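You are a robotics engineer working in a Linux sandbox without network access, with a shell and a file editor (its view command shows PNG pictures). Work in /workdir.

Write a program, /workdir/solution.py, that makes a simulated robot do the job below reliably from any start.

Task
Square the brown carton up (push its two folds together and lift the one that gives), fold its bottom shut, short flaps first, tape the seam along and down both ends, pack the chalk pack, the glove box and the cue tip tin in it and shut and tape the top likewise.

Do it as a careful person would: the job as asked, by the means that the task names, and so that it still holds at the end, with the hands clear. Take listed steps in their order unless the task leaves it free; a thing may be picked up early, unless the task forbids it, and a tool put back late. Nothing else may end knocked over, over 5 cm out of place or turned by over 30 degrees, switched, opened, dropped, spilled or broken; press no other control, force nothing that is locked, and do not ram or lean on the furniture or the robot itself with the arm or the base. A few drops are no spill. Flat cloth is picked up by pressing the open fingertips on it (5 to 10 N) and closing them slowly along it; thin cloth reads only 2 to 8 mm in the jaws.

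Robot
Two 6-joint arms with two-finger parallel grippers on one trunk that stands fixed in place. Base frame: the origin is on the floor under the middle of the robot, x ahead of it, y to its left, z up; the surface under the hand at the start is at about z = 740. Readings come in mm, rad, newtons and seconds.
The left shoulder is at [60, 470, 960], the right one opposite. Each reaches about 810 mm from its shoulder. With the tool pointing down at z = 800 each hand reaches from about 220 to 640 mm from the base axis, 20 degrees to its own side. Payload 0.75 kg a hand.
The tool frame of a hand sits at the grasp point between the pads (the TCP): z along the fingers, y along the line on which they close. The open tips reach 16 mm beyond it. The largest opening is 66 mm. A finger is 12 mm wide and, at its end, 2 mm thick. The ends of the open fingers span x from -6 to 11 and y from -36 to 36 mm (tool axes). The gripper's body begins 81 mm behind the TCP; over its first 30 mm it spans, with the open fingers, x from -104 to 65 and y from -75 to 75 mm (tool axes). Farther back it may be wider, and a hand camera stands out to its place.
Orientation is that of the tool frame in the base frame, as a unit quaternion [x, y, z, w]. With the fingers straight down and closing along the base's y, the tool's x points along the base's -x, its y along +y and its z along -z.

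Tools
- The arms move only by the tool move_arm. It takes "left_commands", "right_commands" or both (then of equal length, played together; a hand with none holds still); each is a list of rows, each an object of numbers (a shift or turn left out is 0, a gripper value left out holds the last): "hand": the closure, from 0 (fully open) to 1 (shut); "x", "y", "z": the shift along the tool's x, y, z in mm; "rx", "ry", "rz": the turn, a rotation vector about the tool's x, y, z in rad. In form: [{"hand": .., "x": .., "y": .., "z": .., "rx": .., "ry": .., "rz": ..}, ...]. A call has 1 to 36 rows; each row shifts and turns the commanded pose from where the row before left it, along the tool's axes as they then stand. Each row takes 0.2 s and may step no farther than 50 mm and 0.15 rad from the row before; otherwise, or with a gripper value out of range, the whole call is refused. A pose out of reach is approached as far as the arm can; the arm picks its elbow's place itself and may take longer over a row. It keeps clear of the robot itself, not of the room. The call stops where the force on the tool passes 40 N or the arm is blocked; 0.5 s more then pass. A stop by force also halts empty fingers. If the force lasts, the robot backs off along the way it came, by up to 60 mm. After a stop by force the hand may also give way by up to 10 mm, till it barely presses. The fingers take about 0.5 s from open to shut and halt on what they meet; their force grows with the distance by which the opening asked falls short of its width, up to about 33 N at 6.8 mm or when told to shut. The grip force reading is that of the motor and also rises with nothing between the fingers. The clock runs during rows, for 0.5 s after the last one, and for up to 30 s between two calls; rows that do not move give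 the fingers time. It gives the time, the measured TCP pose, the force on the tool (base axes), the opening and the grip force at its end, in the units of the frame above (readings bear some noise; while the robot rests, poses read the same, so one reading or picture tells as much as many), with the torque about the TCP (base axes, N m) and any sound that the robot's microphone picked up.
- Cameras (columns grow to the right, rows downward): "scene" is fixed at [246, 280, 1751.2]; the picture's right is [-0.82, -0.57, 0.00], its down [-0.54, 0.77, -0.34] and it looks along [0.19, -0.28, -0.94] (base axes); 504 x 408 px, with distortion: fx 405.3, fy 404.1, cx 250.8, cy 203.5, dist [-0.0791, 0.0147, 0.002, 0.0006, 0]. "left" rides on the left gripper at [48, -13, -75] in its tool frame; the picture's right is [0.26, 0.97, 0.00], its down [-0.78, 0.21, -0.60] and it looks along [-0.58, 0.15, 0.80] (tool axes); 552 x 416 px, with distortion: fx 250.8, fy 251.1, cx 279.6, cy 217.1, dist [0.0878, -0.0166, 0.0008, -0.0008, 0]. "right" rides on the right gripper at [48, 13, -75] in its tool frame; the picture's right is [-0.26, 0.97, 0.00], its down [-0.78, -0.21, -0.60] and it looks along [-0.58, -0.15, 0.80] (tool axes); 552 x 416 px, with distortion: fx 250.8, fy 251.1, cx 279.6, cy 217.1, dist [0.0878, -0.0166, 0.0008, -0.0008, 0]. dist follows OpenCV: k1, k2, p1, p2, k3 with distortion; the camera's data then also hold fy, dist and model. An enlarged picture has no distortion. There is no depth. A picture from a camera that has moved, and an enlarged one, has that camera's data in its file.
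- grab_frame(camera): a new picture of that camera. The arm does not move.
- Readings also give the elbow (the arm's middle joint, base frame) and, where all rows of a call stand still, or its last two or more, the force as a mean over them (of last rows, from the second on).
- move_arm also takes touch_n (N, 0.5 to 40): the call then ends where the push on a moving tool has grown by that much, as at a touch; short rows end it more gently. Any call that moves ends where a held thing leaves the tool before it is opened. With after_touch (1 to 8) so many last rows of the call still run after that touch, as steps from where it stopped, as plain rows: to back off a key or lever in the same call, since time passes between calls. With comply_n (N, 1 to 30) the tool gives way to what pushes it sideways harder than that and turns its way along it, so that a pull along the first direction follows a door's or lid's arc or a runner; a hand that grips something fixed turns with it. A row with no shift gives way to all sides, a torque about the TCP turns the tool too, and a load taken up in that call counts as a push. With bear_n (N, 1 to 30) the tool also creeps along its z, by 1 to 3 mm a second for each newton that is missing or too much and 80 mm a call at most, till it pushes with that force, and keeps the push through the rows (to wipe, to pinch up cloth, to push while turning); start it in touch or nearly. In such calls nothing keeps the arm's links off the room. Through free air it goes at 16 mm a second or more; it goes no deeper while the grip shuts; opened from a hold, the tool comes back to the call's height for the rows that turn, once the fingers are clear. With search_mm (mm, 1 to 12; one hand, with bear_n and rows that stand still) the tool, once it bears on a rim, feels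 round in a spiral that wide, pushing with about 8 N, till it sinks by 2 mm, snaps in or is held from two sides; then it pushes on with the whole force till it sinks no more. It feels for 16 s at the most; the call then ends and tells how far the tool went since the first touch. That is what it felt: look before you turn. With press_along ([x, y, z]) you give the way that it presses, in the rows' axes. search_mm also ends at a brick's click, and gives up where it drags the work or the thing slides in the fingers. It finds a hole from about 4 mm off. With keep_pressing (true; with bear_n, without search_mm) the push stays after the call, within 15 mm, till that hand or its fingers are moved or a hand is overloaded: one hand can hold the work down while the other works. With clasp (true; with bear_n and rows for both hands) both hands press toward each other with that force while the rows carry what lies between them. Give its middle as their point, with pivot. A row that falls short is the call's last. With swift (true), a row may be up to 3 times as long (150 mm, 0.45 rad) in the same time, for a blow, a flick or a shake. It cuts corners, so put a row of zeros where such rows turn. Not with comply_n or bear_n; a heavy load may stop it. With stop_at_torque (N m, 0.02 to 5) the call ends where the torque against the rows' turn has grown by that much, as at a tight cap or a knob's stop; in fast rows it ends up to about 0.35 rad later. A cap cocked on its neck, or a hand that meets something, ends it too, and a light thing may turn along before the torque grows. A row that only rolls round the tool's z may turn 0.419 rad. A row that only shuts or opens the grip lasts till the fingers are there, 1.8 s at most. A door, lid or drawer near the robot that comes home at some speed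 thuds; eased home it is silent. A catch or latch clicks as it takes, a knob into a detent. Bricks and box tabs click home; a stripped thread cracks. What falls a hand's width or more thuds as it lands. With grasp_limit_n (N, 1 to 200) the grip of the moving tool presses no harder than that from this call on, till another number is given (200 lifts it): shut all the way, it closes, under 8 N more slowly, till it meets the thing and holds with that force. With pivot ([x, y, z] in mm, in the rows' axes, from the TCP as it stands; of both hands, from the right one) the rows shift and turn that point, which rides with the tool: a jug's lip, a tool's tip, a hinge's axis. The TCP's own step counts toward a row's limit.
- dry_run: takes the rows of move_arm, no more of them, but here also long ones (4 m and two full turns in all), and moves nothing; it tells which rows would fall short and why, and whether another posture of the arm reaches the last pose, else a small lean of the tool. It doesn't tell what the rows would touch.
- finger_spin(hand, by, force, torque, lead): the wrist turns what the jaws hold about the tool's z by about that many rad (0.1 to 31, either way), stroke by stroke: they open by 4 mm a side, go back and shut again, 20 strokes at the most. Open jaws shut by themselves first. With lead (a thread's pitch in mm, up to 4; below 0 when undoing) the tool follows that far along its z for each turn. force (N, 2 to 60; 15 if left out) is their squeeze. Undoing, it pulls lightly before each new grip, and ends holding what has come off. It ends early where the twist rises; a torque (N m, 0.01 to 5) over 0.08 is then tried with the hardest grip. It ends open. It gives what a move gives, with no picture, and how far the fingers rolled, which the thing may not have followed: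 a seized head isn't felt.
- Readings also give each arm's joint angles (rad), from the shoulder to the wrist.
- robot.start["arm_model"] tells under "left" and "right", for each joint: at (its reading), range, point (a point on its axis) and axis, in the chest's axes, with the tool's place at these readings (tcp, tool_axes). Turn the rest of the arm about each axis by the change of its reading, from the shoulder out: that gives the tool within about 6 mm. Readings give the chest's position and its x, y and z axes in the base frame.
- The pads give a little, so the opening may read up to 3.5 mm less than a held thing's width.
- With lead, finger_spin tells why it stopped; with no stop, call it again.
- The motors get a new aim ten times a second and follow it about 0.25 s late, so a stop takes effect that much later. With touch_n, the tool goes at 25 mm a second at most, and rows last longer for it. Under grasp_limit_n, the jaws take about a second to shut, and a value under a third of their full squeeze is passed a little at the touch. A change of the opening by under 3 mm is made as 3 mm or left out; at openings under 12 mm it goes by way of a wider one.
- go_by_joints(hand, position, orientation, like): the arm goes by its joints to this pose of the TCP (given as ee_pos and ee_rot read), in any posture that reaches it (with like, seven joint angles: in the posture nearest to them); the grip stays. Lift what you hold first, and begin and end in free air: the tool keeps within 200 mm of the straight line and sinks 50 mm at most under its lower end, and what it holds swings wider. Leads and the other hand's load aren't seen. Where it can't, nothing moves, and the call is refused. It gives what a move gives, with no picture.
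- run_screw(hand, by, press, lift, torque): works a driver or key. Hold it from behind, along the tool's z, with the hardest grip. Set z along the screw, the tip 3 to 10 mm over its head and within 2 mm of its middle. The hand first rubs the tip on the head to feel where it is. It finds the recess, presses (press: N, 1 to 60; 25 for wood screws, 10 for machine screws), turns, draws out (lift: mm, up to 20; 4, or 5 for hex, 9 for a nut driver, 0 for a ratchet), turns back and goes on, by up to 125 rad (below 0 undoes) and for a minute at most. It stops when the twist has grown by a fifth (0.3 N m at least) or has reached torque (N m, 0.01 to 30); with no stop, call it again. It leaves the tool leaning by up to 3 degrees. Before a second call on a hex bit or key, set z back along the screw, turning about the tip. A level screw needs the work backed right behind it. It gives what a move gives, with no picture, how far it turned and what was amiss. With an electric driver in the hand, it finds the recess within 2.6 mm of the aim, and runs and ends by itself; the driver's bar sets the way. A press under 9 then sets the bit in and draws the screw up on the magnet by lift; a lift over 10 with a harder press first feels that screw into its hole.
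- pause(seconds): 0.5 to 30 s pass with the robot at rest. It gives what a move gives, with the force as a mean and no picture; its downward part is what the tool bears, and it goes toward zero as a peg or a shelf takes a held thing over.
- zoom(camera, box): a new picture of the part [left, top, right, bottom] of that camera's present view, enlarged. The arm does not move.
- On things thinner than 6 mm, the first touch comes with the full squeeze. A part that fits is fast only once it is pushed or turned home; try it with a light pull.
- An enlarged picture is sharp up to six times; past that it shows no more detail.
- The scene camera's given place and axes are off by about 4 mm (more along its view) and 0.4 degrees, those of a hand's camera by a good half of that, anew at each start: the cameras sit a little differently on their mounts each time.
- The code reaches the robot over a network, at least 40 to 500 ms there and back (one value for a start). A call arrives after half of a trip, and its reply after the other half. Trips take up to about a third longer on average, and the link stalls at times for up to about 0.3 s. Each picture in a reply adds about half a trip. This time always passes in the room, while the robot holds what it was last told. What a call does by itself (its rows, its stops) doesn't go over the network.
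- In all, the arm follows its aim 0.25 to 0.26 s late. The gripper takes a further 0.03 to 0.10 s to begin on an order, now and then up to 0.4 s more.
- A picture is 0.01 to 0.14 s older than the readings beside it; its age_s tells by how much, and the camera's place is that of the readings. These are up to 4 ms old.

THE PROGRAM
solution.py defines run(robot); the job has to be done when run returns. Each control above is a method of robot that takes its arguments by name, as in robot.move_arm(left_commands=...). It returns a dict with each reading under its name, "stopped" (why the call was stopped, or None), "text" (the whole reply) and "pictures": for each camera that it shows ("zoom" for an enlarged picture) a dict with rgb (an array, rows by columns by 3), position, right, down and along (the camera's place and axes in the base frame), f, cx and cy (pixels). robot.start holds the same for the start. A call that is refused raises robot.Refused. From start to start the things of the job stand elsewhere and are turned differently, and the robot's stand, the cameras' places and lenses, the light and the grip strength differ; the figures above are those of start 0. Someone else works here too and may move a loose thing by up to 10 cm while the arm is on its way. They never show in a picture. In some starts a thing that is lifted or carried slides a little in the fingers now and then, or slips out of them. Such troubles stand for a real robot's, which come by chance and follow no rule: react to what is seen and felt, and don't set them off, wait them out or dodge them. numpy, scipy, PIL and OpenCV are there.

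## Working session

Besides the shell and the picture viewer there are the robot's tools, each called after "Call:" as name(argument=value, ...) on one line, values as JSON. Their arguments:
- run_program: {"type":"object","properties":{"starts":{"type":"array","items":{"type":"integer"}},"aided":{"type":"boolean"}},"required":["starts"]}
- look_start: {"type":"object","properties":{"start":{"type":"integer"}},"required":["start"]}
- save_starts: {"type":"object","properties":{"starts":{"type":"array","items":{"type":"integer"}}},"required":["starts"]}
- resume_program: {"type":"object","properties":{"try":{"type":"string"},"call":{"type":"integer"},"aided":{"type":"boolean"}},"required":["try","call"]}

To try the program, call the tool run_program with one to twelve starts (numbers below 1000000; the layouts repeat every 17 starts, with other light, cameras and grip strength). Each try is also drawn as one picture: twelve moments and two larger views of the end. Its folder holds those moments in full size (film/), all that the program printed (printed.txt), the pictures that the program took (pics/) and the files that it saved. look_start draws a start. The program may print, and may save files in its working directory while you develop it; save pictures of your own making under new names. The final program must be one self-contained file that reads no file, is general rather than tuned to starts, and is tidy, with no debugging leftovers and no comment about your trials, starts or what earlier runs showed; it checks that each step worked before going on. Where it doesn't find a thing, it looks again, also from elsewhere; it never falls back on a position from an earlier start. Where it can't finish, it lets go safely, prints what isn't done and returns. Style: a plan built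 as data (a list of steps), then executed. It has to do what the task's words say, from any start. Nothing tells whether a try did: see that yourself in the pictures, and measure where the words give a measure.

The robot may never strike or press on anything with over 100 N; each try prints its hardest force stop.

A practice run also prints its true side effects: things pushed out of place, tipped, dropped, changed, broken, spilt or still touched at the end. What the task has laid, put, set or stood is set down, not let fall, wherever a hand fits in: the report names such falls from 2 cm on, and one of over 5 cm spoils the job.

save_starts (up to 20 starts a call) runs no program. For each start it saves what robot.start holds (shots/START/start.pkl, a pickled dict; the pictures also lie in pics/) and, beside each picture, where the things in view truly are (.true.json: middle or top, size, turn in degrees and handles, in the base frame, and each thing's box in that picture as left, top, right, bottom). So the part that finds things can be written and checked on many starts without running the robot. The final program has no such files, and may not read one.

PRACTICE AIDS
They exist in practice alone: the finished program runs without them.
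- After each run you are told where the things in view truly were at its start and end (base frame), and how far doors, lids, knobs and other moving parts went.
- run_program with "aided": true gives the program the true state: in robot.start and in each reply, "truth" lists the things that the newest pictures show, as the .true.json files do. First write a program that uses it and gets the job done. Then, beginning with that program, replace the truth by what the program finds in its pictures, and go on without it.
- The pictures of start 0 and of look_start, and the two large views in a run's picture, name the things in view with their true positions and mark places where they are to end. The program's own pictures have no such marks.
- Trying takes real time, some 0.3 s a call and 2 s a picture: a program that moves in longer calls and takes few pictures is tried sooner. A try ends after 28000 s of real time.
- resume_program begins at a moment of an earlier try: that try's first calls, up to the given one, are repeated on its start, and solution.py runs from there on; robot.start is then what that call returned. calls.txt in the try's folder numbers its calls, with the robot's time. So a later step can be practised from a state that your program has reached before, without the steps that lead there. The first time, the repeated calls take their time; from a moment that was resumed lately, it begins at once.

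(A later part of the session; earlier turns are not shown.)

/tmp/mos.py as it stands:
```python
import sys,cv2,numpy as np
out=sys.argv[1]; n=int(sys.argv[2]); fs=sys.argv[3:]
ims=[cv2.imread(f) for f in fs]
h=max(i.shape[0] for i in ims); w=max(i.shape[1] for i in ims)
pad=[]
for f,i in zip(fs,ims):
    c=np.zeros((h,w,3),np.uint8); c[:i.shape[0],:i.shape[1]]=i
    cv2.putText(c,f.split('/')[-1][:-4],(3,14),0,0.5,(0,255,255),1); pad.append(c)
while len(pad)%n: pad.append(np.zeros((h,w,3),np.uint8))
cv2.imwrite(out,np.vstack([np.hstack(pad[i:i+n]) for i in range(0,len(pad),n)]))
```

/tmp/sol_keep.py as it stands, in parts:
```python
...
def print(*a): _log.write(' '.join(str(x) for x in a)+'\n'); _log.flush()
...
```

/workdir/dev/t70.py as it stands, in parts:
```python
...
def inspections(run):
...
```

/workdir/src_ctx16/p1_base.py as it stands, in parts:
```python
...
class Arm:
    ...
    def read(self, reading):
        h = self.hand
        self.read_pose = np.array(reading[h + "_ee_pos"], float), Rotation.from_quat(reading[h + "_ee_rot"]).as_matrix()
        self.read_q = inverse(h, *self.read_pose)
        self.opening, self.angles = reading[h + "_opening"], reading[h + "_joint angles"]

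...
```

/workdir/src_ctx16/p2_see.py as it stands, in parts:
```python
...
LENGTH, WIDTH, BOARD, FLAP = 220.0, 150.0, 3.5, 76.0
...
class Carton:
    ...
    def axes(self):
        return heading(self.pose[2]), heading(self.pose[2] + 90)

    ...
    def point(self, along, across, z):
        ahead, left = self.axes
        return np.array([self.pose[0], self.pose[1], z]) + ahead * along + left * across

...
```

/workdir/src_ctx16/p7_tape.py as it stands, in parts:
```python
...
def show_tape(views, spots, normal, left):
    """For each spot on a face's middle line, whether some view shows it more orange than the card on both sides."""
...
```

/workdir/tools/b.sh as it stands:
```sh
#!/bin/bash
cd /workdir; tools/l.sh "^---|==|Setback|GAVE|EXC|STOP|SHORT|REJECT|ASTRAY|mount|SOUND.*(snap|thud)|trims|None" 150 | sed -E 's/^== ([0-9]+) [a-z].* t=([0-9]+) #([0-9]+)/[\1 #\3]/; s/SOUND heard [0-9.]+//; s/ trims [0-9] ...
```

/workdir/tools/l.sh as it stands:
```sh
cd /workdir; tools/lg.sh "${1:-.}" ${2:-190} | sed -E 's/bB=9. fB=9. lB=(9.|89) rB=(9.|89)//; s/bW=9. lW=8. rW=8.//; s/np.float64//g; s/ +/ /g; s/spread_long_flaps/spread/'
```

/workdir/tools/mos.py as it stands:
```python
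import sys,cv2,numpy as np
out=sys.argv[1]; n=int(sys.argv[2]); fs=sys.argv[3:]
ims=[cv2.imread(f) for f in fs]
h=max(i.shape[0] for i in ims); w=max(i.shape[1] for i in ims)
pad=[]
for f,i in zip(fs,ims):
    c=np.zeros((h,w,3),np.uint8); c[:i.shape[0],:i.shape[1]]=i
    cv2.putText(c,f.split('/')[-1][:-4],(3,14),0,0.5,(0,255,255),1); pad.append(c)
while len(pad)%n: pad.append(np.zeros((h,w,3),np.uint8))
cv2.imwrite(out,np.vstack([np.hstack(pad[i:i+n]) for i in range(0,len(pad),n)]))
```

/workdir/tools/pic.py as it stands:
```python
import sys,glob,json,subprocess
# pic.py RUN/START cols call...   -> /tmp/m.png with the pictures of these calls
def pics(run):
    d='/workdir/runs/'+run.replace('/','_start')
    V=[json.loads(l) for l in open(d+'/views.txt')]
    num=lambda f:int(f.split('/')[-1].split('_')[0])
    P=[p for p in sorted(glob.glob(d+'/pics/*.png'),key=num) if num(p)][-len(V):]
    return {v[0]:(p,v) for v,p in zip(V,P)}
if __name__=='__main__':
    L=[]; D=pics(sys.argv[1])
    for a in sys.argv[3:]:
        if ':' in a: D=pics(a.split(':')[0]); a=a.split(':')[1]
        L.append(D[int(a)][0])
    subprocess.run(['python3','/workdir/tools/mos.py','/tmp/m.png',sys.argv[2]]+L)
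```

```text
truly, at the end (base frame, mm): brown carton middle [363.0, -37.0, 792.0], turned 5.0 degrees; brown carton back top flap middle [380.0, -151.0, 843.0], turned to 90.3 degrees (shut 90.0, open 0.0); brown carton left top flap middle [300.0, -119.0, 839.0], turned to 90.0 degrees (shut 90.0, open 0.0); brown carton front top flap middle [366.0, -75.0, 843.0], turned to 90.3 degrees (shut 90.0, open 0.0); brown carton back wall middle [383.0, -189.0, 792.0], turned to 92.6 degrees (shut 90.0, open 0.0); brown carton right top flap middle [447.0, -108.0, 839.0], turned to 90.0 degrees (shut 90.0, open 0.0); brown carton left wall middle [262.0, -124.0, 792.0], turned to 87.4 degrees (shut 90.0, open 0.0); brown carton right wall middle [484.0, -103.0, 792.0], turned to 87.4 degrees (shut 90.0, open 0.0)
truly, parts that move: brown carton left bottom flap turns from 90 (shut) to 0 (open) degrees: 0 at the start, 0 to 149.7 on the way, 89.7 at the end; brown carton front bottom flap turns from 90 (shut) to 0 (open) degrees: 0 at the start, -0.7 to 90.3 on the way, 90 at the end; brown carton left wall turns from 90 (shut) to 0 (open) degrees: 2 at the start, 2 to 135 on the way, 87.4 at the end; brown carton back bottom flap turns from 90 (shut) to 0 (open) degrees: 0 at the start, 0 to 90.3 on the way, 90 at the end; brown carton back wall turns from 90 (shut) to 0 (open) degrees: 178 at the start, 45 to 178 on the way, 92.6 at the end; brown carton left top flap turns from 90 (shut) to 0 (open) degrees: 0 at the start, 0 to 150.8 on the way, 90 at the end; brown carton front top flap turns from 90 (shut) to 0 (open) degrees: 0 at the start, -49.3 to 90.3 on the way, 90.3 at the end; brown carton back top flap turns from 90 (shut) to 0 (open) degrees: 0 at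 the start, -51.2 to 90.3 on the way, 90.3 at the end

start 86: the program ran to its end; ended at 742 s after 433 calls; force stops 0; side effects: none; picture: runs/100_start86/film.png
truly, at the start (base frame, mm): brown carton middle [384.0, -36.0, 742.0], turned -93.0 degrees; chalk pack middle [556.0, 270.0, 753.0], turned -160.0 degrees; brown carton inside top [340.0, -34.0, 818.0], turned -93.0 degrees; glove box middle [427.0, 231.0, 756.0], turned -108.0 degrees; cue tip tin middle [412.0, 334.0, 752.0], turned -95.0 degrees; brown carton left bottom flap middle [301.0, 3.0, 748.0], turned to 0.0 degrees (shut 90.0, open 0.0); brown carton front bottom flap middle [296.0, -32.0, 742.0], turned to 0.0 degrees (shut 90.0, open 0.0); brown carton left wall middle [386.0, -1.0, 748.0], turned to 2.0 degrees (shut 90.0, open 0.0); brown carton back bottom flap middle [289.0, -182.0, 751.0], turned to 0.0 degrees (shut 90.0, open 0.0); brown carton back wall middle [378.0, -186.0, 751.0], turned to 178.0 degrees (shut 90.0, open 0.0); brown carton left top flap middle [471.0, -5.0, 748.0], turned to 0.0 degrees (shut 90.0, open 0.0); brown carton front top flap middle [473.0, -40.0, 742.0], turned to 0.0 degrees (shut 90.0, open 0.0); brown carton back top flap middle [467.0, -190.0, 751.0], turned to 0.0 degrees (shut 90.0, open 0.0)
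truly, at the end (base frame, mm): brown carton middle [393.0, -190.0, 792.0], turned -174.0 degrees; brown carton front top flap middle [389.0, -152.0, 843.0], turned to 90.3 degrees (shut 90.0, open 0.0); brown carton right top flap middle [308.0, -121.0, 839.0], turned to 90.0 degrees (shut 90.0, open 0.0); brown carton back top flap middle [374.0, -76.0, 843.0], turned to 90.3 degrees (shut 90.0, open 0.0); brown carton left top flap middle [455.0, -108.0, 839.0], turned to 90.2 degrees (shut 90.0, open 0.0); brown carton right wall middle [270.0, -126.0, 792.0], turned to 87.4 degrees (shut 90.0, open 0.0); brown carton back wall middle [369.0, -38.0, 792.0], turned to 92.6 degrees (shut 90.0, open 0.0); brown carton left wall middle [492.0, -102.0, 792.0], turned to 87.4 degrees (shut 90.0, open 0.0)
truly, parts that move: brown carton left bottom flap turns from 90 (shut) to 0 (open) degrees: 0 at the start, 0 to 150 on the way, 89.7 at the end; brown carton front bottom flap turns from 90 (shut) to 0 (open) degrees: 0 at the start, -1.3 to 90.3 on the way, 90 at the end; brown carton left wall turns from 90 (shut) to 0 (open) degrees: 2 at the start, 2 to 135 on the way, 87.4 at the end; brown carton back bottom flap turns from 90 (shut) to 0 (open) degrees: 0 at the start, 0 to 90.3 on the way, 90 at the end; brown carton back wall turns from 90 (shut) to 0 (open) degrees: 178 at the start, 45 to 178 on the way, 92.6 at the end; brown carton left top flap turns from 90 (shut) to 0 (open) degrees: 0 at the start, 0 to 151.1 on the way, 90.2 at the end; brown carton front top flap turns from 90 (shut) to 0 (open) degrees: 0 at the start, -50.3 to 90.3 on the way, 90.3 at the end; brown carton back top flap turns from 90 (shut) to 0 (open) degrees: 0 at the start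, -50.1 to 90.3 on the way, 90.3 at the end

start 87: the program ran to its end; ended at 852 s after 466 calls; force stops 0; side effects: none; picture: runs/100_start87/film.png
truly, at the start (base frame, mm): brown carton middle [438.0, -87.0, 742.0], turned -85.0 degrees; chalk pack middle [570.0, 246.0, 753.0], turned 94.0 degrees; brown carton inside top [394.0, -91.0, 818.0], turned -85.0 degrees; glove box middle [458.0, 222.0, 756.0], turned 12.0 degrees; cue tip tin middle [424.0, 88.0, 752.0], turned 31.0 degrees; brown carton left bottom flap middle [351.0, -60.0, 748.0], turned to 0.0 degrees (shut 90.0, open 0.0); brown carton front bottom flap middle [350.0, -95.0, 742.0], turned to 0.0 degrees (shut 90.0, open 0.0); brown carton left wall middle [435.0, -52.0, 748.0], turned to 2.0 degrees (shut 90.0, open 0.0); brown carton back bottom flap middle [363.0, -245.0, 751.0], turned to 0.0 degrees (shut 90.0, open 0.0); brown carton back wall middle [452.0, -237.0, 751.0], turned to 178.0 degrees (shut 90.0, open 0.0); brown carton right bottom flap middle [370.0, -279.0, 744.0], turned to -0.0 degrees (shut 90.0, open 0.0); brown carton left top flap middle [520.0, -45.0, 748.0], turned to 0.0 degrees (shut 90.0, open 0.0); brown carton front top flap middle [527.0, -79.0, 742.0], turned to 0.0 degrees (shut 90.0, open 0.0); brown carton right wall middle [455.0, -272.0, 744.0], turned to 2.0 degrees (shut 90.0, open 0.0); brown carton back top flap middle [540.0, -229.0, 751.0], turned to 0.0 degrees (shut 90.0, open 0.0); brown carton right top flap middle [539.0, -264.0, 744.0], turned to -0.0 degrees (shut 90.0, open 0.0)
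truly, at the end (base frame, mm): brown carton middle [361.0, -40.0, 792.0], turned 6.0 degrees; brown carton back top flap middle [379.0, -154.0, 843.0], turned to 90.2 degrees (shut 90.0, open 0.0); brown carton left top flap middle [299.0, -122.0, 839.0], turned to 90.0 degrees (shut 90.0, open 0.0); brown carton front top flap middle [365.0, -78.0, 843.0], turned to 90.3 degrees (shut 90.0, open 0.0); brown carton back wall middle [384.0, -192.0, 792.0], turned to 92.5 degrees (shut 90.0, open 0.0); brown carton right top flap middle [446.0, -109.0, 839.0], turned to 90.1 degrees (shut 90.0, open 0.0); brown carton left wall middle [261.0, -128.0, 792.0], turned to 87.5 degrees (shut 90.0, open 0.0); brown carton back bottom flap middle [379.0, -154.0, 742.0], turned to 90.0 degrees (shut 90.0, open 0.0); brown carton right wall middle [483.0, -104.0, 792.0], turned to 87.5 degrees (shut 90.0, open 0.0)
truly, parts that move: brown carton left bottom flap turns from 90 (shut) to 0 (open) degrees: 0 at the start, 0 to 149.9 on the way, 89.7 at the end; brown carton front bottom flap turns from 90 (shut) to 0 (open) degrees: 0 at the start, -1.8 to 90.3 on the way, 90 at the end; brown carton left wall turns from 90 (shut) to 0 (open) degrees: 2 at the start, 2 to 135 on the way, 87.5 at the end; brown carton back bottom flap turns from 90 (shut) to 0 (open) degrees: 0 at the start, -1.5 to 90.3 on the way, 90 at the end; brown carton back wall turns from 90 (shut) to 0 (open) degrees: 178 at the start, 45 to 178 on the way, 92.5 at the end; brown carton right bottom flap turns from 90 (shut) to 0 (open) degrees: -0 at the start, -0 to 150.2 on the way, 89.7 at the end; brown carton left top flap turns from 90 (shut) to 0 (open) degrees: 0 at the start, 0 to 150.7 on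 the way, 90 at the end; brown carton front top flap turns from 90 (shut) to 0 (open) degrees: 0 at the start, -54 to 90.3 on the way, 90.3 at the end

start 88: the program ran to its end; ended at 890 s after 469 calls; force stops 0; side effects: none; picture: runs/100_start88/film.png
truly, at the start (base frame, mm): brown carton middle [405.0, -55.0, 742.0], turned -90.0 degrees; chalk pack middle [589.0, 180.0, 753.0], turned 60.0 degrees; brown carton inside top [360.0, -55.0, 818.0], turned -90.0 degrees; glove box middle [482.0, 286.0, 756.0], turned -53.0 degrees; cue tip tin middle [297.0, 103.0, 752.0], turned 47.0 degrees; brown carton front bottom flap middle [316.0, -55.0, 742.0], turned to 0.0 degrees (shut 90.0, open 0.0); brown carton left bottom flap middle [320.0, -20.0, 748.0], turned to 0.0 degrees (shut 90.0, open 0.0); brown carton left wall middle [405.0, -20.0, 748.0], turned to 2.0 degrees (shut 90.0, open 0.0); brown carton back bottom flap middle [316.0, -205.0, 751.0], turned to 0.0 degrees (shut 90.0, open 0.0); brown carton back wall middle [405.0, -205.0, 751.0], turned to 178.0 degrees (shut 90.0, open 0.0); brown carton left top flap middle [490.0, -20.0, 748.0], turned to 0.0 degrees (shut 90.0, open 0.0); brown carton front top flap middle [494.0, -55.0, 742.0], turned to 0.0 degrees (shut 90.0, open 0.0); brown carton back top flap middle [494.0, -205.0, 751.0], turned to 0.0 degrees (shut 90.0, open 0.0); red tape gun middle [434.0, -463.0, 769.0], turned 5.0 degrees
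truly, at the end (base frame, mm): brown carton middle [361.0, -43.0, 792.0], turned 5.0 degrees; brown carton back top flap middle [377.0, -158.0, 843.0], turned to 90.2 degrees (shut 90.0, open 0.0); brown carton left top flap middle [297.0, -124.0, 839.0], turned to 90.0 degrees (shut 90.0, open 0.0); brown carton front top flap middle [364.0, -81.0, 843.0], turned to 90.3 degrees (shut 90.0, open 0.0); brown carton back wall middle [380.0, -196.0, 792.0], turned to 92.4 degrees (shut 90.0, open 0.0); brown carton right top flap middle [444.0, -114.0, 839.0], turned to 90.1 degrees (shut 90.0, open 0.0); brown carton left wall middle [259.0, -129.0, 792.0], turned to 87.6 degrees (shut 90.0, open 0.0); brown carton right wall middle [482.0, -110.0, 792.0], turned to 87.6 degrees (shut 90.0, open 0.0)
truly, parts that move: brown carton front bottom flap turns from 90 (shut) to 0 (open) degrees: 0 at the start, -2.2 to 90.3 on the way, 90 at the end; brown carton left bottom flap turns from 90 (shut) to 0 (open) degrees: 0 at the start, 0 to 150.6 on the way, 89.7 at the end; brown carton left wall turns from 90 (shut) to 0 (open) degrees: 2 at the start, 2 to 135 on the way, 87.6 at the end; brown carton back bottom flap turns from 90 (shut) to 0 (open) degrees: 0 at the start, -1.4 to 90.3 on the way, 90 at the end; brown carton back wall turns from 90 (shut) to 0 (open) degrees: 178 at the start, 45 to 178 on the way, 92.4 at the end; brown carton left top flap turns from 90 (shut) to 0 (open) degrees: 0 at the start, 0 to 150.7 on the way, 90 at the end; brown carton front top flap turns from 90 (shut) to 0 (open) degrees: 0 at the start, -46.7 to 90.3 on the way, 90.3 at the end; brown carton back top flap turns from 90 (shut) to 0 (open) degrees: 0 at the start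, -45.4 to 90.3 on the way, 90.2 at the end

start 89: the program ran to its end; ended at 1012 s after 468 calls; force stops 0; side effects: none; picture: runs/100_start89/film.png
truly, at the start (base frame, mm): brown carton middle [424.0, -56.0, 742.0], turned -114.0 degrees; chalk pack middle [512.0, 155.0, 753.0], turned -159.0 degrees; brown carton inside top [383.0, -38.0, 818.0], turned -114.0 degrees; glove box middle [352.0, 291.0, 756.0], turned -149.0 degrees; cue tip tin middle [283.0, 110.0, 752.0], turned -2.0 degrees; brown carton back bottom flap middle [283.0, -158.0, 751.0], turned to 0.0 degrees (shut 90.0, open 0.0); brown carton left bottom flap middle [361.0, 10.0, 748.0], turned to 0.0 degrees (shut 90.0, open 0.0); brown carton back wall middle [364.0, -193.0, 751.0], turned to 178.0 degrees (shut 90.0, open 0.0); brown carton front bottom flap middle [343.0, -20.0, 742.0], turned to 0.0 degrees (shut 90.0, open 0.0); brown carton left wall middle [438.0, -24.0, 748.0], turned to 2.0 degrees (shut 90.0, open 0.0); brown carton back top flap middle [446.0, -229.0, 751.0], turned to 0.0 degrees (shut 90.0, open 0.0); brown carton front top flap middle [506.0, -91.0, 742.0], turned to 0.0 degrees (shut 90.0, open 0.0); brown carton left top flap middle [516.0, -58.0, 748.0], turned to 0.0 degrees (shut 90.0, open 0.0)
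truly, at the end (base frame, mm): brown carton middle [366.0, -36.0, 792.0], turned 6.0 degrees; brown carton back top flap middle [385.0, -150.0, 843.0], turned to 90.3 degrees (shut 90.0, open 0.0); brown carton left top flap middle [304.0, -119.0, 839.0], turned to 90.1 degrees (shut 90.0, open 0.0); brown carton front top flap middle [370.0, -74.0, 843.0], turned to 90.3 degrees (shut 90.0, open 0.0); brown carton back wall middle [389.0, -188.0, 792.0], turned to 92.3 degrees (shut 90.0, open 0.0); brown carton right top flap middle [451.0, -106.0, 839.0], turned to 90.0 degrees (shut 90.0, open 0.0); brown carton left wall middle [266.0, -125.0, 792.0], turned to 87.7 degrees (shut 90.0, open 0.0); brown carton right wall middle [489.0, -100.0, 792.0], turned to 87.7 degrees (shut 90.0, open 0.0)
truly, parts that move: brown carton back bottom flap turns from 90 (shut) to 0 (open) degrees: 0 at the start, 0 to 90.3 on the way, 90 at the end; brown carton left bottom flap turns from 90 (shut) to 0 (open) degrees: 0 at the start, 0 to 150.1 on the way, 89.7 at the end; brown carton back wall turns from 90 (shut) to 0 (open) degrees: 178 at the start, 45 to 178 on the way, 92.3 at the end; brown carton front bottom flap turns from 90 (shut) to 0 (open) degrees: 0 at the start, -1.8 to 90.3 on the way, 90 at the end; brown carton left wall turns from 90 (shut) to 0 (open) degrees: 2 at the start, 2 to 135 on the way, 87.7 at the end; brown carton back top flap turns from 90 (shut) to 0 (open) degrees: 0 at the start, -50.6 to 90.3 on the way, 90.3 at the end; brown carton front top flap turns from 90 (shut) to 0 (open) degrees: 0 at the start, -51.5 to 90.3 on the way, 90.3 at the end; brown carton left top flap turns from 90 (shut) to 0 (open) degrees: 0 at the start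, 0 to 150.9 on the way, 90.1 at the end

start 90: the program ran to its end; ended at 914 s after 477 calls; force stops 0; side effects: none; picture: runs/100_start90/film.png
truly, at the start (base frame, mm): brown carton middle [424.0, -86.0, 742.0], turned -88.0 degrees; chalk pack middle [672.0, 221.0, 753.0], turned -28.0 degrees; brown carton inside top [380.0, -88.0, 818.0], turned -88.0 degrees; glove box middle [469.0, 90.0, 756.0], turned 34.0 degrees; cue tip tin middle [347.0, 236.0, 752.0], turned -24.0 degrees; brown carton left bottom flap middle [338.0, -55.0, 748.0], turned to 0.0 degrees (shut 90.0, open 0.0); brown carton front bottom flap middle [335.0, -90.0, 742.0], turned to 0.0 degrees (shut 90.0, open 0.0); brown carton left wall middle [423.0, -51.0, 748.0], turned to 2.0 degrees (shut 90.0, open 0.0); brown carton back bottom flap middle [342.0, -240.0, 751.0], turned to 0.0 degrees (shut 90.0, open 0.0); brown carton back wall middle [431.0, -236.0, 751.0], turned to 178.0 degrees (shut 90.0, open 0.0); brown carton left top flap middle [508.0, -48.0, 748.0], turned to 0.0 degrees (shut 90.0, open 0.0); brown carton right bottom flap middle [347.0, -275.0, 744.0], turned to -0.0 degrees (shut 90.0, open 0.0); brown carton front top flap middle [513.0, -83.0, 742.0], turned to 0.0 degrees (shut 90.0, open 0.0); brown carton right wall middle [432.0, -271.0, 744.0], turned to 2.0 degrees (shut 90.0, open 0.0); brown carton back top flap middle [519.0, -232.0, 751.0], turned to 0.0 degrees (shut 90.0, open 0.0); brown carton right top flap middle [517.0, -268.0, 744.0], turned to -0.0 degrees (shut 90.0, open 0.0)
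truly, at the end (base frame, mm): brown carton middle [394.0, -181.0, 792.0], turned -172.0 degrees; brown carton front top flap middle [388.0, -143.0, 843.0], turned to 90.3 degrees (shut 90.0, open 0.0); brown carton right top flap middle [306.0, -114.0, 839.0], turned to 90.0 degrees (shut 90.0, open 0.0); brown carton back top flap middle [371.0, -68.0, 843.0], turned to 90.3 degrees (shut 90.0, open 0.0); brown carton left top flap middle [453.0, -96.0, 839.0], turned to 90.2 degrees (shut 90.0, open 0.0); brown carton right wall middle [269.0, -121.0, 792.0], turned to 87.4 degrees (shut 90.0, open 0.0); brown carton back wall middle [366.0, -30.0, 792.0], turned to 92.6 degrees (shut 90.0, open 0.0); brown carton front bottom flap middle [388.0, -143.0, 742.0], turned to 90.0 degrees (shut 90.0, open 0.0); brown carton left wall middle [490.0, -89.0, 792.0], turned to 87.4 degrees (shut 90.0, open 0.0)
truly, parts that move: brown carton left bottom flap turns from 90 (shut) to 0 (open) degrees: 0 at the start, 0 to 149.7 on the way, 89.7 at the end; brown carton front bottom flap turns from 90 (shut) to 0 (open) degrees: 0 at the start, -2 to 90.3 on the way, 90 at the end; brown carton left wall turns from 90 (shut) to 0 (open) degrees: 2 at the start, 2 to 135 on the way, 87.4 at the end; brown carton back bottom flap turns from 90 (shut) to 0 (open) degrees: 0 at the start, 0 to 90.3 on the way, 90 at the end; brown carton back wall turns from 90 (shut) to 0 (open) degrees: 178 at the start, 45 to 178 on the way, 92.6 at the end; brown carton left top flap turns from 90 (shut) to 0 (open) degrees: 0 at the start, -0.1 to 150.7 on the way, 90.2 at the end; brown carton right bottom flap turns from 90 (shut) to 0 (open) degrees: -0 at the start, -0 to 149.9 on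 the way, 89.7 at the end; brown carton front top flap turns from 90 (shut) to 0 (open) degrees: 0 at the start, -48.8 to 90.3 on the way, 90.3 at the end

start 91: the program ran to its end; ended at 868 s after 466 calls; force stops 0; side effects: none; picture: runs/100_start91/film.png
truly, at the start (base frame, mm): brown carton middle [455.0, -55.0, 742.0], turned -90.0 degrees; chalk pack middle [668.0, 146.0, 753.0], turned 9.0 degrees; brown carton inside top [410.0, -55.0, 818.0], turned -90.0 degrees; glove box middle [440.0, 253.0, 756.0], turned 138.0 degrees; cue tip tin middle [547.0, 111.0, 752.0], turned -84.0 degrees; brown carton back bottom flap middle [366.0, -205.0, 751.0], turned to 0.0 degrees (shut 90.0, open 0.0); brown carton front bottom flap middle [366.0, -55.0, 742.0], turned to 0.0 degrees (shut 90.0, open 0.0); brown carton left bottom flap middle [370.0, -20.0, 748.0], turned to 0.0 degrees (shut 90.0, open 0.0); brown carton back wall middle [455.0, -205.0, 751.0], turned to 178.0 degrees (shut 90.0, open 0.0); brown carton left wall middle [455.0, -20.0, 748.0], turned to 2.0 degrees (shut 90.0, open 0.0); brown carton back top flap middle [544.0, -205.0, 751.0], turned to 0.0 degrees (shut 90.0, open 0.0); brown carton front top flap middle [544.0, -55.0, 742.0], turned to 0.0 degrees (shut 90.0, open 0.0); brown carton left top flap middle [540.0, -20.0, 748.0], turned to 0.0 degrees (shut 90.0, open 0.0)
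truly, at the end (base frame, mm): brown carton middle [382.0, -39.0, 792.0], turned 7.0 degrees; brown carton back top flap middle [401.0, -153.0, 843.0], turned to 90.3 degrees (shut 90.0, open 0.0); brown carton left top flap middle [320.0, -122.0, 839.0], turned to 90.1 degrees (shut 90.0, open 0.0); brown carton front top flap middle [386.0, -77.0, 843.0], turned to 90.3 degrees (shut 90.0, open 0.0); brown carton back wall middle [406.0, -191.0, 792.0], turned to 92.6 degrees (shut 90.0, open 0.0); brown carton right top flap middle [467.0, -108.0, 839.0], turned to 90.0 degrees (shut 90.0, open 0.0); brown carton left wall middle [283.0, -128.0, 792.0], turned to 87.4 degrees (shut 90.0, open 0.0); brown carton right wall middle [505.0, -102.0, 792.0], turned to 87.4 degrees (shut 90.0, open 0.0)
truly, parts that move: brown carton back bottom flap turns from 90 (shut) to 0 (open) degrees: 0 at the start, 0 to 90.3 on the way, 90 at the end; brown carton front bottom flap turns from 90 (shut) to 0 (open) degrees: 0 at the start, -1.7 to 90.3 on the way, 90 at the end; brown carton left bottom flap turns from 90 (shut) to 0 (open) degrees: 0 at the start, 0 to 149.7 on the way, 89.7 at the end; brown carton back wall turns from 90 (shut) to 0 (open) degrees: 178 at the start, 45 to 178 on the way, 92.6 at the end; brown carton left wall turns from 90 (shut) to 0 (open) degrees: 2 at the start, 2 to 135 on the way, 87.4 at the end; brown carton back top flap turns from 90 (shut) to 0 (open) degrees: 0 at the start, -48.6 to 90.3 on the way, 90.3 at the end; brown carton front top flap turns from 90 (shut) to 0 (open) degrees: 0 at the start, -46.6 to 90.3 on the way, 90.3 at the end; brown carton left top flap turns from 90 (shut) to 0 (open) degrees: 0 at the start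, -0.5 to 150.7 on the way, 90.1 at the end

start 92: the program ran to its end; ended at 1106 s after 576 calls; force stops 0; side effects: none; picture: runs/100_start92/film.png
truly, at the start (base frame, mm): brown carton middle [344.0, -6.0, 742.0], turned -88.0 degrees; chalk pack middle [431.0, 296.0, 753.0], turned -161.0 degrees; brown carton inside top [300.0, -8.0, 818.0], turned -88.0 degrees; glove box middle [658.0, 181.0, 756.0], turned 106.0 degrees; cue tip tin middle [549.0, -10.0, 752.0], turned -177.0 degrees; brown carton back wall middle [350.0, -156.0, 751.0], turned to 178.0 degrees (shut 90.0, open 0.0); brown carton back bottom flap middle [261.0, -159.0, 751.0], turned to 0.0 degrees (shut 90.0, open 0.0); brown carton back top flap middle [439.0, -152.0, 751.0], turned to 0.0 degrees (shut 90.0, open 0.0); brown carton left wall middle [343.0, 29.0, 748.0], turned to 2.0 degrees (shut 90.0, open 0.0); brown carton front bottom flap middle [256.0, -9.0, 742.0], turned to 0.0 degrees (shut 90.0, open 0.0); brown carton front top flap middle [433.0, -2.0, 742.0], turned to 0.0 degrees (shut 90.0, open 0.0); brown carton left bottom flap middle [258.0, 26.0, 748.0], turned to 0.0 degrees (shut 90.0, open 0.0); brown carton left top flap middle [428.0, 33.0, 748.0], turned to 0.0 degrees (shut 90.0, open 0.0); red tape gun middle [437.0, -422.0, 769.0], turned 0.0 degrees; leaflet middle [770.0, -132.0, 873.0], turned -80.0 degrees
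truly, at the end (base frame, mm): brown carton middle [370.0, -34.0, 792.0], turned 5.0 degrees; brown carton back top flap middle [388.0, -148.0, 843.0], turned to 90.3 degrees (shut 90.0, open 0.0); brown carton left top flap middle [307.0, -115.0, 839.0], turned to 90.0 degrees (shut 90.0, open 0.0); brown carton front top flap middle [374.0, -72.0, 843.0], turned to 90.3 degrees (shut 90.0, open 0.0); brown carton back wall middle [391.0, -186.0, 792.0], turned to 92.6 degrees (shut 90.0, open 0.0); brown carton right top flap middle [454.0, -104.0, 839.0], turned to 90.0 degrees (shut 90.0, open 0.0); brown carton left wall middle [270.0, -121.0, 792.0], turned to 87.4 degrees (shut 90.0, open 0.0); brown carton right wall middle [492.0, -99.0, 792.0], turned to 87.4 degrees (shut 90.0, open 0.0)
truly, parts that move: brown carton back wall turns from 90 (shut) to 0 (open) degrees: 178 at the start, 45 to 178 on the way, 92.6 at the end; brown carton back bottom flap turns from 90 (shut) to 0 (open) degrees: 0 at the start, 0 to 90.3 on the way, 90 at the end; brown carton back top flap turns from 90 (shut) to 0 (open) degrees: 0 at the start, -47.9 to 90.3 on the way, 90.3 at the end; brown carton left wall turns from 90 (shut) to 0 (open) degrees: 2 at the start, 2 to 135 on the way, 87.4 at the end; brown carton front bottom flap turns from 90 (shut) to 0 (open) degrees: 0 at the start, -1.7 to 90.3 on the way, 90 at the end; brown carton front top flap turns from 90 (shut) to 0 (open) degrees: 0 at the start, -49.2 to 90.3 on the way, 90.3 at the end; brown carton left bottom flap turns from 90 (shut) to 0 (open) degrees: 0 at the start, 0 to 149.9 on the way, 89.7 at the end; brown carton left top flap turns from 90 (shut) to 0 (open) degrees: 0 at the start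, 0 to 151.1 on the way, 90 at the end

start 93: the program ran to its end; ended at 866 s after 483 calls; force stops 0; side effects: none; picture: runs/100_start93/film.png
truly, at the start (base frame, mm): brown carton middle [455.0, -55.0, 742.0], turned -90.0 degrees; chalk pack middle [616.0, 193.0, 753.0], turned -109.0 degrees; brown carton inside top [410.0, -55.0, 818.0], turned -90.0 degrees; glove box middle [497.0, 154.0, 756.0], turned -129.0 degrees; cue tip tin middle [409.0, 254.0, 752.0], turned 49.0 degrees; brown carton front bottom flap middle [366.0, -55.0, 742.0], turned to 0.0 degrees (shut 90.0, open 0.0); brown carton left bottom flap middle [370.0, -20.0, 748.0], turned to 0.0 degrees (shut 90.0, open 0.0); brown carton back bottom flap middle [366.0, -205.0, 751.0], turned to 0.0 degrees (shut 90.0, open 0.0); brown carton left wall middle [455.0, -20.0, 748.0], turned to 2.0 degrees (shut 90.0, open 0.0); brown carton back wall middle [455.0, -205.0, 751.0], turned to 178.0 degrees (shut 90.0, open 0.0); brown carton right bottom flap middle [370.0, -240.0, 744.0], turned to -0.0 degrees (shut 90.0, open 0.0); brown carton right wall middle [455.0, -240.0, 744.0], turned to 2.0 degrees (shut 90.0, open 0.0); brown carton left top flap middle [540.0, -20.0, 748.0], turned to 0.0 degrees (shut 90.0, open 0.0); brown carton front top flap middle [544.0, -55.0, 742.0], turned to 0.0 degrees (shut 90.0, open 0.0); brown carton back top flap middle [544.0, -205.0, 751.0], turned to 0.0 degrees (shut 90.0, open 0.0); brown carton right top flap middle [540.0, -240.0, 744.0], turned to -0.0 degrees (shut 90.0, open 0.0)
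truly, at the end (base frame, mm): brown carton middle [360.0, -39.0, 792.0], turned 5.0 degrees; brown carton back top flap middle [377.0, -154.0, 843.0], turned to 90.2 degrees (shut 90.0, open 0.0); brown carton left top flap middle [297.0, -121.0, 839.0], turned to 90.0 degrees (shut 90.0, open 0.0); brown carton front top flap middle [363.0, -77.0, 843.0], turned to 90.3 degrees (shut 90.0, open 0.0); brown carton back wall middle [380.0, -192.0, 792.0], turned to 92.5 degrees (shut 90.0, open 0.0); brown carton right top flap middle [444.0, -110.0, 839.0], turned to 90.1 degrees (shut 90.0, open 0.0); brown carton left wall middle [259.0, -126.0, 792.0], turned to 87.5 degrees (shut 90.0, open 0.0); brown carton back bottom flap middle [377.0, -154.0, 742.0], turned to 90.0 degrees (shut 90.0, open 0.0); brown carton right wall middle [481.0, -106.0, 792.0], turned to 87.5 degrees (shut 90.0, open 0.0)
truly, parts that move: brown carton front bottom flap turns from 90 (shut) to 0 (open) degrees: 0 at the start, -1.8 to 90.3 on the way, 90 at the end; brown carton left bottom flap turns from 90 (shut) to 0 (open) degrees: 0 at the start, 0 to 150 on the way, 89.7 at the end; brown carton back bottom flap turns from 90 (shut) to 0 (open) degrees: 0 at the start, 0 to 90.3 on the way, 90 at the end; brown carton left wall turns from 90 (shut) to 0 (open) degrees: 2 at the start, 2 to 135 on the way, 87.5 at the end; brown carton back wall turns from 90 (shut) to 0 (open) degrees: 178 at the start, 45 to 178 on the way, 92.5 at the end; brown carton right bottom flap turns from 90 (shut) to 0 (open) degrees: -0 at the start, -0 to 150.1 on the way, 89.7 at the end; brown carton right wall turns from 90 (shut) to 0 (open) degrees: 2 at the start, 2 to 135 on the way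, 87.5 at the end; brown carton left top flap turns from 90 (shut) to 0 (open) degrees: 0 at the start, 0 to 150.7 on the way, 90 at the end
```

```bash
cd /workdir; tools/b.sh | sed -E 's/\[[0-9]+ #[0-9]+\] //g' | cut -c1-420; tail -qn1 runs/100_start*/log.txt
```

```text
01:09:26 
--- runs/100_start75 res 0.17 
STOP 371.3 stopped in row 5 (right hand): the held thing left the tool; the commanded pose is now the measured one 
Setback while trying to tape the bottom: a move was stopped: stopped in row 5 (right hand): the held thing left the tool; the commanded pose is now th mount droop 76 @238 n80 s1.00 x0 snap mount droop 77 @453 n79 s0.96 x-1 snap == end t=901 #488 
--- runs/100_start83 res 0.19 mount droop 76 @227 n80 s1.00 x1 snap mount droop 77 @447 n80 s0.96 x3 snap == end t=996 #485 
--- runs/100_start84 res 0.20 mount droop 78 @233 n80 s0.99 x0 rip, snap mount droop 79 @458 n80 s0.94 x0 rip, snap == end t=1012 #493 
--- runs/100_start85 res 0.19 mount droop 76 @230 n78 s0.93 x2 snap mount droop 75 @449 n78 s0.99 x1 snap == end t=907 #486 
--- runs/100_start86 res 0.35 mount droop 81 @184 n78 s0.92 x2 snap mount droop 83 @398 n79 s0.93 x1 snap == end t=742 #433 
--- runs/100_start87 res 0.20 
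carton #112 [511.3 -77 4.6 2 0 0 0 0 ] n33 s0.92 d10.0 REJECT err [73.3 10 -0.4] bW=178 lW=2 rW=2 mount droop 75 @206 n78 s1.00 x1 snap 
carton #247 [355.3 -123.5 -0.2 92.3 90 90 90 90 ] n31 s0.94 d3.6 REJECT err [2.6 -0.2 1.8] bt=1 ft=1 mount droop 76 @429 n80 s0.99 x1 snap == end t=852 #466 
--- runs/100_start88 res 0.25 mount droop 81 @212 n57 s0.88 x2 snap mount droop 78 @431 n57 s0.86 x2 snap == end t=890 #469 
--- runs/100_start89 res 0.23 mount droop 80 @218 n79 s0.93 x3 snap mount droop 77 @433 n80 s0.95 x3 snap == end t=1012 #468 
--- runs/100_start90 res 0.21 
carton #128 [493.8 -81.7 2.4 2 0 0 0 0 ] n30 s0.70 d5.4 REJECT err [69.8 4.3 0.4] bW=178 lW=2 rW=2 mount droop 76 @222 n79 s0.99 x-1 snap mount droop 77 @440 n78 s0.95 x-2 snap == end t=914 #477 
--- runs/100_start91 res 0.24 mount droop 75 @215 n75 s0.93 x3 snap mount droop 78 @431 n78 s0.97 x-0 snap == end t=868 #466 
--- runs/100_start92 res 0.16 mount droop 81 @217 n79 s0.94 x4 snap mount droop 82 @275 n79 s0.94 x3 snap 
STOP 914.0 stopped in row 9 (right hand): the held thing left the tool; the commanded pose is now the measured one 
Setback while trying to tape the top: a move was stopped: stopped in row 9 (right hand): the held thing left the tool; the commanded pose is now the m mount droop 79 @511 n80 s0.94 x2 snap 
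STOP 1021.7 stopped in row 8 (right hand): the held thing left the tool; the commanded pose is now the measured one 
Setback while trying to lay the tape gun down: a move was stopped: stopped in row 8 (right hand): the held thing left the tool; the commanded pose is == end t=1106 #576 
--- runs/100_start93 res 0.17 mount droop 87 @226 n70 s0.91 x1 snap mount droop 85 @445 n76 s0.93 x1 snap == end t=866 #483 
== end t=901 #488
== end t=996 #485
== end t=1012 #493
== end t=907 #486
== end t=742 #433
== end t=852 #466
== end t=890 #469
== end t=1012 #468
== end t=914 #477
== end t=868 #466
== end t=1106 #576
== end t=866 #483
```

```bash
cd /workdir; sed -n '/== 6 /,/== 9 /p' runs/100_start92/log.txt | cut -c1-170; cat dev/t72.py | head -30; python3 dev/t72.py 100/92 2>&1 | tail
```

```text
== 6 tape the bottom t=363 #199
  carton #202 [ 361.5 -127.6   -2.6   91.5   56.5   88.    52.7   88. ] n288 s0.94 d1.3  err [ 2.8 -4.3 -0.6]  bB=53 fB=53 lB=89 rB=90 bW=93 lW=87
  tape gun #205 [ 433.2 -427.5    0.6] m1856 err [-3.8 -5.5  0.6] 
  tape gun #208 [ 433.1 -425.2    0.6] m1772 err [-3.9 -3.2  0.6] 
  mount droop 81 @217 n79 s0.94 x4
  carton #220 [ 358.  -127.8   -2.5   91.7   52.2   88.    51.8   88. ] n164 s0.90 d0.9  err [-0.6 -4.5 -0.5]  bB=53 fB=53 lB=89 rB=90 bW=93 lW=87
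  roll (134, -40, 15) [-2.2 -0.7 -2.4] [-0.9 -1.6 -2.3] 21.6
  SOUND heard 414.7 rip, rip, rip
  roll (65, 12, 38) [-1.9 -2.2  4. ] [-0.6 -1.2 -2.3] 23.0
  SOUND heard 426.9 rip, rip, rip, rip
  roll (-70, 12, 44) [ 1.8 -0.5  2.5] [ 0.9 -1.3 -2.4] 23.2
  SOUND heard 438.2 rip, rip, rip
  roll (-126, -44, 55) [-4.6 -1.8 -1.2] [ 1.3 -0.8  1.7] 24.0
  SOUND heard 442.3 snap
  roll (-126, -44, 33) [-4.9  1.4  3.2] [ 1.1 -0.6  1.6] 24.0
  roll (-155, 30, 40) [-1.6 -2.8 -1.6] [ 0.5 -1.1  1.7] 23.0
== 7 lay the tape gun down t=452 #232
  tape gun #240 [ 456.6 -435.7   -2.7] m2319 err [-2.4 -5.7  0.3] 
== 8 check the bottom's tape t=472 #240
  carton #244 [ 360.5 -121.4   -1.6   91.2   90.    90.    90.    90. ] n299 s0.86 d1.2  err [ 2.1 -3.2 -0.6]  bB=90 fB=90 lB=90 rB=90 bW=93 lW=87 rW=87
  carton #260 [ 361.4 -122.8   -1.7   91.5   90.    90.    90.    90. ] n269 s0.84 d1.3  err [ 3.1 -4.5 -0.7]  bB=90 fB=90 lB=90 rB=90 bW=93 lW=87 rW=87
  tape gun #263 [ 456.5 -435.8   -2.7] m2230 err [-2.5 -5.8  0.3] 
  tape gun #266 [ 455.5 -433.8   -2.7] m1826 err [-3.5 -3.8  0.3] 
  mount droop 82 @275 n79 s0.94 x3
  carton #278 [ 357.6 -122.4   -1.6   91.6   90.    90.    90.    90. ] n113 s0.81 d1.0  err [-0.7 -4.1 -0.6]  bB=90 fB=90 lB=90 rB=90 bt=2 bW=93 lW=87 rW=87
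  roll (134, -40, 15) [-3.1 -2.9 -0.9] [-2.5 -1.1 -2.3] 21.6
  SOUND heard 539.2 rip, rip, rip, rip
  roll (65, 12, 38) [-8.1 -2.5 -3.8] [-2.2 -1.5 -2.3] 22.7
  SOUND heard 551.5 rip, rip, rip, rip
  roll (-70, 12, 44) [-5.  -3.  -2.8] [ 1.3 -2.7 -3.9] 22.7
  SOUND heard 562.4 rip, rip
  roll (-126, -44, 55) [ 1.  -2.3 -0.6] [-4.2 -4.3  1.8] 23.0
  SOUND heard 566.3 snap
  roll (-126, -44, 33) [-2.8  2.1  2.9] [-4.3 -4.3  1.7] 23.0
  roll (-155, 30, 40) [-1.3 -0.5 -1.1] [-4.5 -4.3  1.9] 22.7
  tape gun #298 [ 443.3 -433.8   -2.5] m2029 err [-2.7 -5.8  0.5] 
  carton #302 [ 362.5 -119.1   -0.5   91.6   90.    90.    90.    90. ] n271 s0.83 d1.2  err [ 2.5 -3.9 -0.5]  bB=90 fB=90 lB=90 rB=90 bW=93 lW=87 rW=87
== 9 stand it on its bottom t=604 #306
__name__='x'
exec(open('/workdir/dev/t70.py').read())
for run in sys.argv[1:]:
    D=pics(run); L=open('/workdir/runs/'+run.replace('/','_start')+'/log.txt').read().splitlines(); out=run
    for i,l in enumerate(L):
        if l.startswith('== 10'):
            k=re.match(r'\s*carton #(\d+) \[([^\]]*)\]',L[i-1]); x=np.array(k[2].split(),float); n=int(k[1])
            c=Carton(INVERTED,x[:3],x[3],(90,)*4,True)
            out+=' false %.2f'%show_tape([load(D,n+j) for j in (1,2,3)],*tape_spots(c)['seam'],c.axes[1]).mean()
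    for st,c,V in inspections(run):
        out+=' | '+st+': '+' '.join('/'.join('%.2f'%show_tape([v for n,v in V[:k]],*p,c.axes[1]).mean() for k in {3,len(V)}) for p in tape_spots(c).values())
    print(out)
100/92 false 0.00 | 8: 1.00/1.00 1.00/1.00 0.43/0.43 | 18: 1.00 1.00 1.00
```

```bash
cd /workdir; python3 tools/pic.py 100/92 3 248 252 256 306 246 247; python3 dev/t72.py 100/{75,83,84,85,86,87,88,89,90,91,93}
```

```text
100/75 false 0.00 | 8: 1.00 1.00 1.00 | 18: 1.00 1.00 1.00
100/83 false 0.00 | 8: 0.85 1.00 1.00 | 18: 0.95 1.00 1.00
100/84 false 0.00 | 8: 1.00 1.00 1.00 | 18: 1.00 1.00 1.00
100/85 false 0.00 | 8: 1.00 1.00 1.00 | 18: 1.00 1.00 1.00
100/86 false 0.00 | 8: 0.95 1.00 1.00 | 18: 1.00 1.00 1.00
100/87 false 0.00 | 8: 1.00 1.00 1.00 | 18: 1.00 1.00 1.00
100/88 false 0.05 | 8: 1.00 1.00 1.00 | 18: 1.00 1.00 1.00
100/89 false 0.00 | 8: 1.00 1.00 1.00 | 18: 1.00 1.00 1.00
100/90 false 0.00 | 8: 0.95 1.00 1.00 | 18: 1.00 1.00 1.00
100/91 false 0.05 | 8: 1.00 1.00 1.00 | 18: 1.00 1.00 1.00
100/93 false 0.00 | 8: 1.00 1.00 1.00 | 18: 1.00 1.00 1.00
```

View /tmp/m.png

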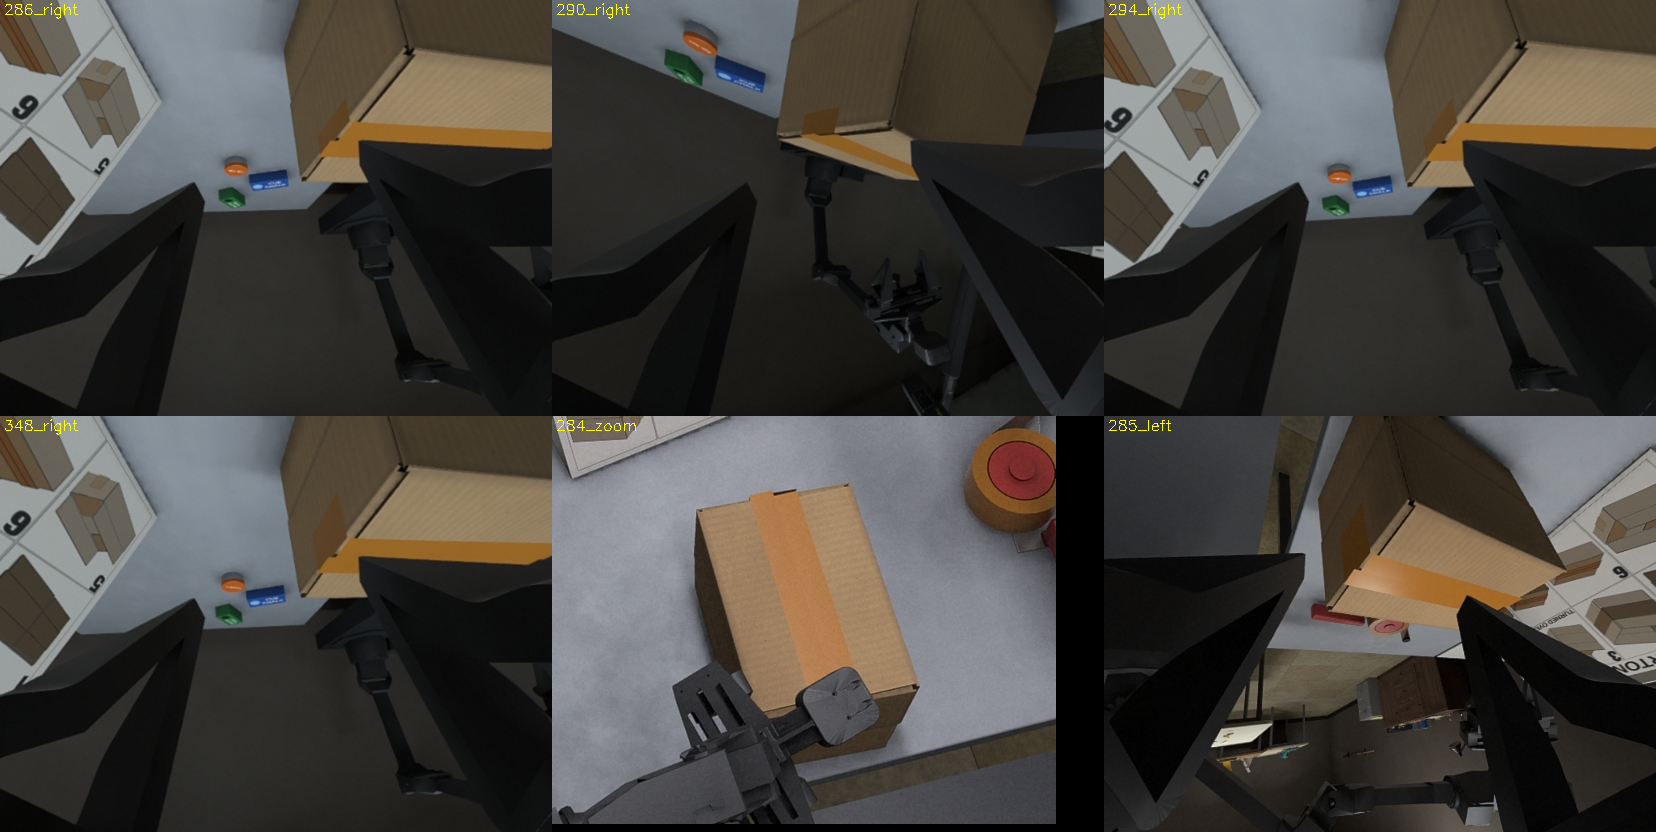

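```bash
cd /workdir; cat dev/t70.py; cat dev/ld.py; cat > dev/t80.py <<'E'
__name__='x'
exec(open('/workdir/dev/t70.py').read())
def tab(c,V,s):
    spots=np.array([c.point(s*(LENGTH/2+BOARD),0,c.crease-d) for d in range(6,90,1)])
    m=show_tape(V,spots,s*c.axes[0],c.axes[1])
    k=np.argmax(np.cumsum(m*2-1)); return 6+k
for run in sys.argv[1:]:
    print(run,' | '.join(f'{st}: near {tab(c,[v for n,v in V[:3]],-1)} far {tab(c,[v for n,v in V[:3]],1)}' for st,c,V in inspections(run)))
E
python3 dev/t80.py 100/{75,83,84,85,86,87,88,89,90,91,92,93} 099/{69,74,76,77,78,79,80,81,82}
```

```text
exec(open('/workdir/dev/ld.py').read())
def inspections(run):
    D=pics(run); L=open('/workdir/runs/'+run.replace('/','_start')+'/log.txt').read().splitlines()
    for i,l in enumerate(L):
        m=re.match(r'== (8|18) check',l)
        if m and i+1<len(L):
            k=re.match(r'\s*carton #(\d+) \[([^\]]*)\]',L[i+1])
            if not k or 'REJECT' in L[i+1]: continue
            x=np.array(k[2].split(),float); c=facing(Carton(INVERTED if m[1]=='8' else UPRIGHT,x[:3],x[3],(90,)*4,True),X)
            nxt=next((int(z[1]) for l2 in L[i+2:] for z in [re.search(r'#(\d+)',l2)] if z),9999)
            n=int(k[1])+1; V=[]
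            while n+3<=nxt and all(n+j in D for j in (1,2,3)) and len(V)<9 and (nxt-n>3 or n+3==nxt and not 'carton' in L[i+2]):
                V+=[(n+j,load(D,n+j)) for j in (1,2,3)]; n+=4
            yield m[1],c,V
def feats(view,spots,left,normal):
    cs=unit(view.C-spots.mean(0))@normal
    if cs<0.2: return None
    rgb=view.sample(view.project(spots[:,None]+np.array([-60,-50,50,60,-5,5])[:,None]*left))
    out=[cs,rgb[:,4:].mean()]
    for f in (np.log(rgb[...,0]/rgb[...,2]),np.log(rgb[...,0]/rgb[...,1])):
        d=f[:,4:].min(1)-np.median(f[:,:4]); out+=[np.median(d),np.sort(d)[1]]
    return out
if __name__=='__main__':
  for run in sys.argv[1:]:
    for st,c,V in inspections(run):
        for name in ('near end','far end'):
            spots,normal=tape_spots(c)[name]
            print(run,st,name,' | '.join(f"{v.camera[0]} "+' '.join(f'{100*x:.0f}' for x in f) for n,v in V for f in [feats(v,spots,c.axes[1],normal)] if f))
exec(open("/workdir/dev/t40.py").read().split("if __name__")[0])
import sys,json,re,glob
sys.path.insert(0,'/workdir/tools'); from pic import pics
np.set_printoptions(precision=1)
def load(D,n):
    p,v=D[n]; d=json.load(open(p[:-3]+'json')); d['rgb']=cv2.imread(p)[...,::-1]
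    w=View(v[1],d,np.array(v[2]),None); w.C,w.R=np.array(v[4]),np.array(v[5]); return w
def looks(run,name):
    D=pics(run)
    for l in open('/workdir/runs/'+run.replace('/','_start')+'/log.txt'):
        m=re.match(r'\s*%s #(\d+) (None|\[[^\]]*\]).*err (None \[[^\]]*\]|None|\[[^\]]*\])'%name,l)
        if m:
            n=int(m[1]); f=lambda s:np.array(s.strip('[]').replace(',',' ').split(),float)
            x=None if m[2]=='None' else f(m[2]); t=x-f(m[3]) if x is not None and m[3][0]=='[' else f(m[3][5:]) if len(m[3])>5 else None
            yield n,[load(D,k) for k in (n-1,n) if k in D],x,t
100/75 8: near 68 far 39 | 18: near 89 far 66
100/83 8: near 61 far 39 | 18: near 89 far 64
100/84 8: near 58 far 38 | 18: near 89 far 40
100/85 8: near 65 far 58 | 18: near 89 far 89
100/86 8: near 64 far 37 | 18: near 89 far 67
100/87 8: near 58 far 60 | 18: near 89 far 89
100/88 8: near 59 far 36 | 18: near 89 far 82
100/89 8: near 63 far 37 | 18: near 89 far 88
100/90 8: near 63 far 38 | 18: near 89 far 80
100/91 8: near 63 far 58 | 18: near 89 far 87
100/92 8: near 67 far 20 | 18: near 89 far 37
100/93 8: near 63 far 39 | 18: near 89 far 89
099/69 8: near 63 far 35 | 18: near 89 far 77
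099/74 8: near 64 far 60 | 18: near 89 far 89
099/76 8: near 62 far 39 | 18: near 89 far 89
099/77 8: near 59 far 40 | 18: near 89 far 83
099/78 8: near 63 far 37 | 18: near 89 far 83
099/79 8: near 62 far 58 | 18: near 89 far 89
099/80 8: near 64 far 57 | 18: near 87 far 89
099/81 8: near 64 far 57 | 18: near 89 far 89
099/82 8: near 65 far 55 | 18: near 89 far 88
```

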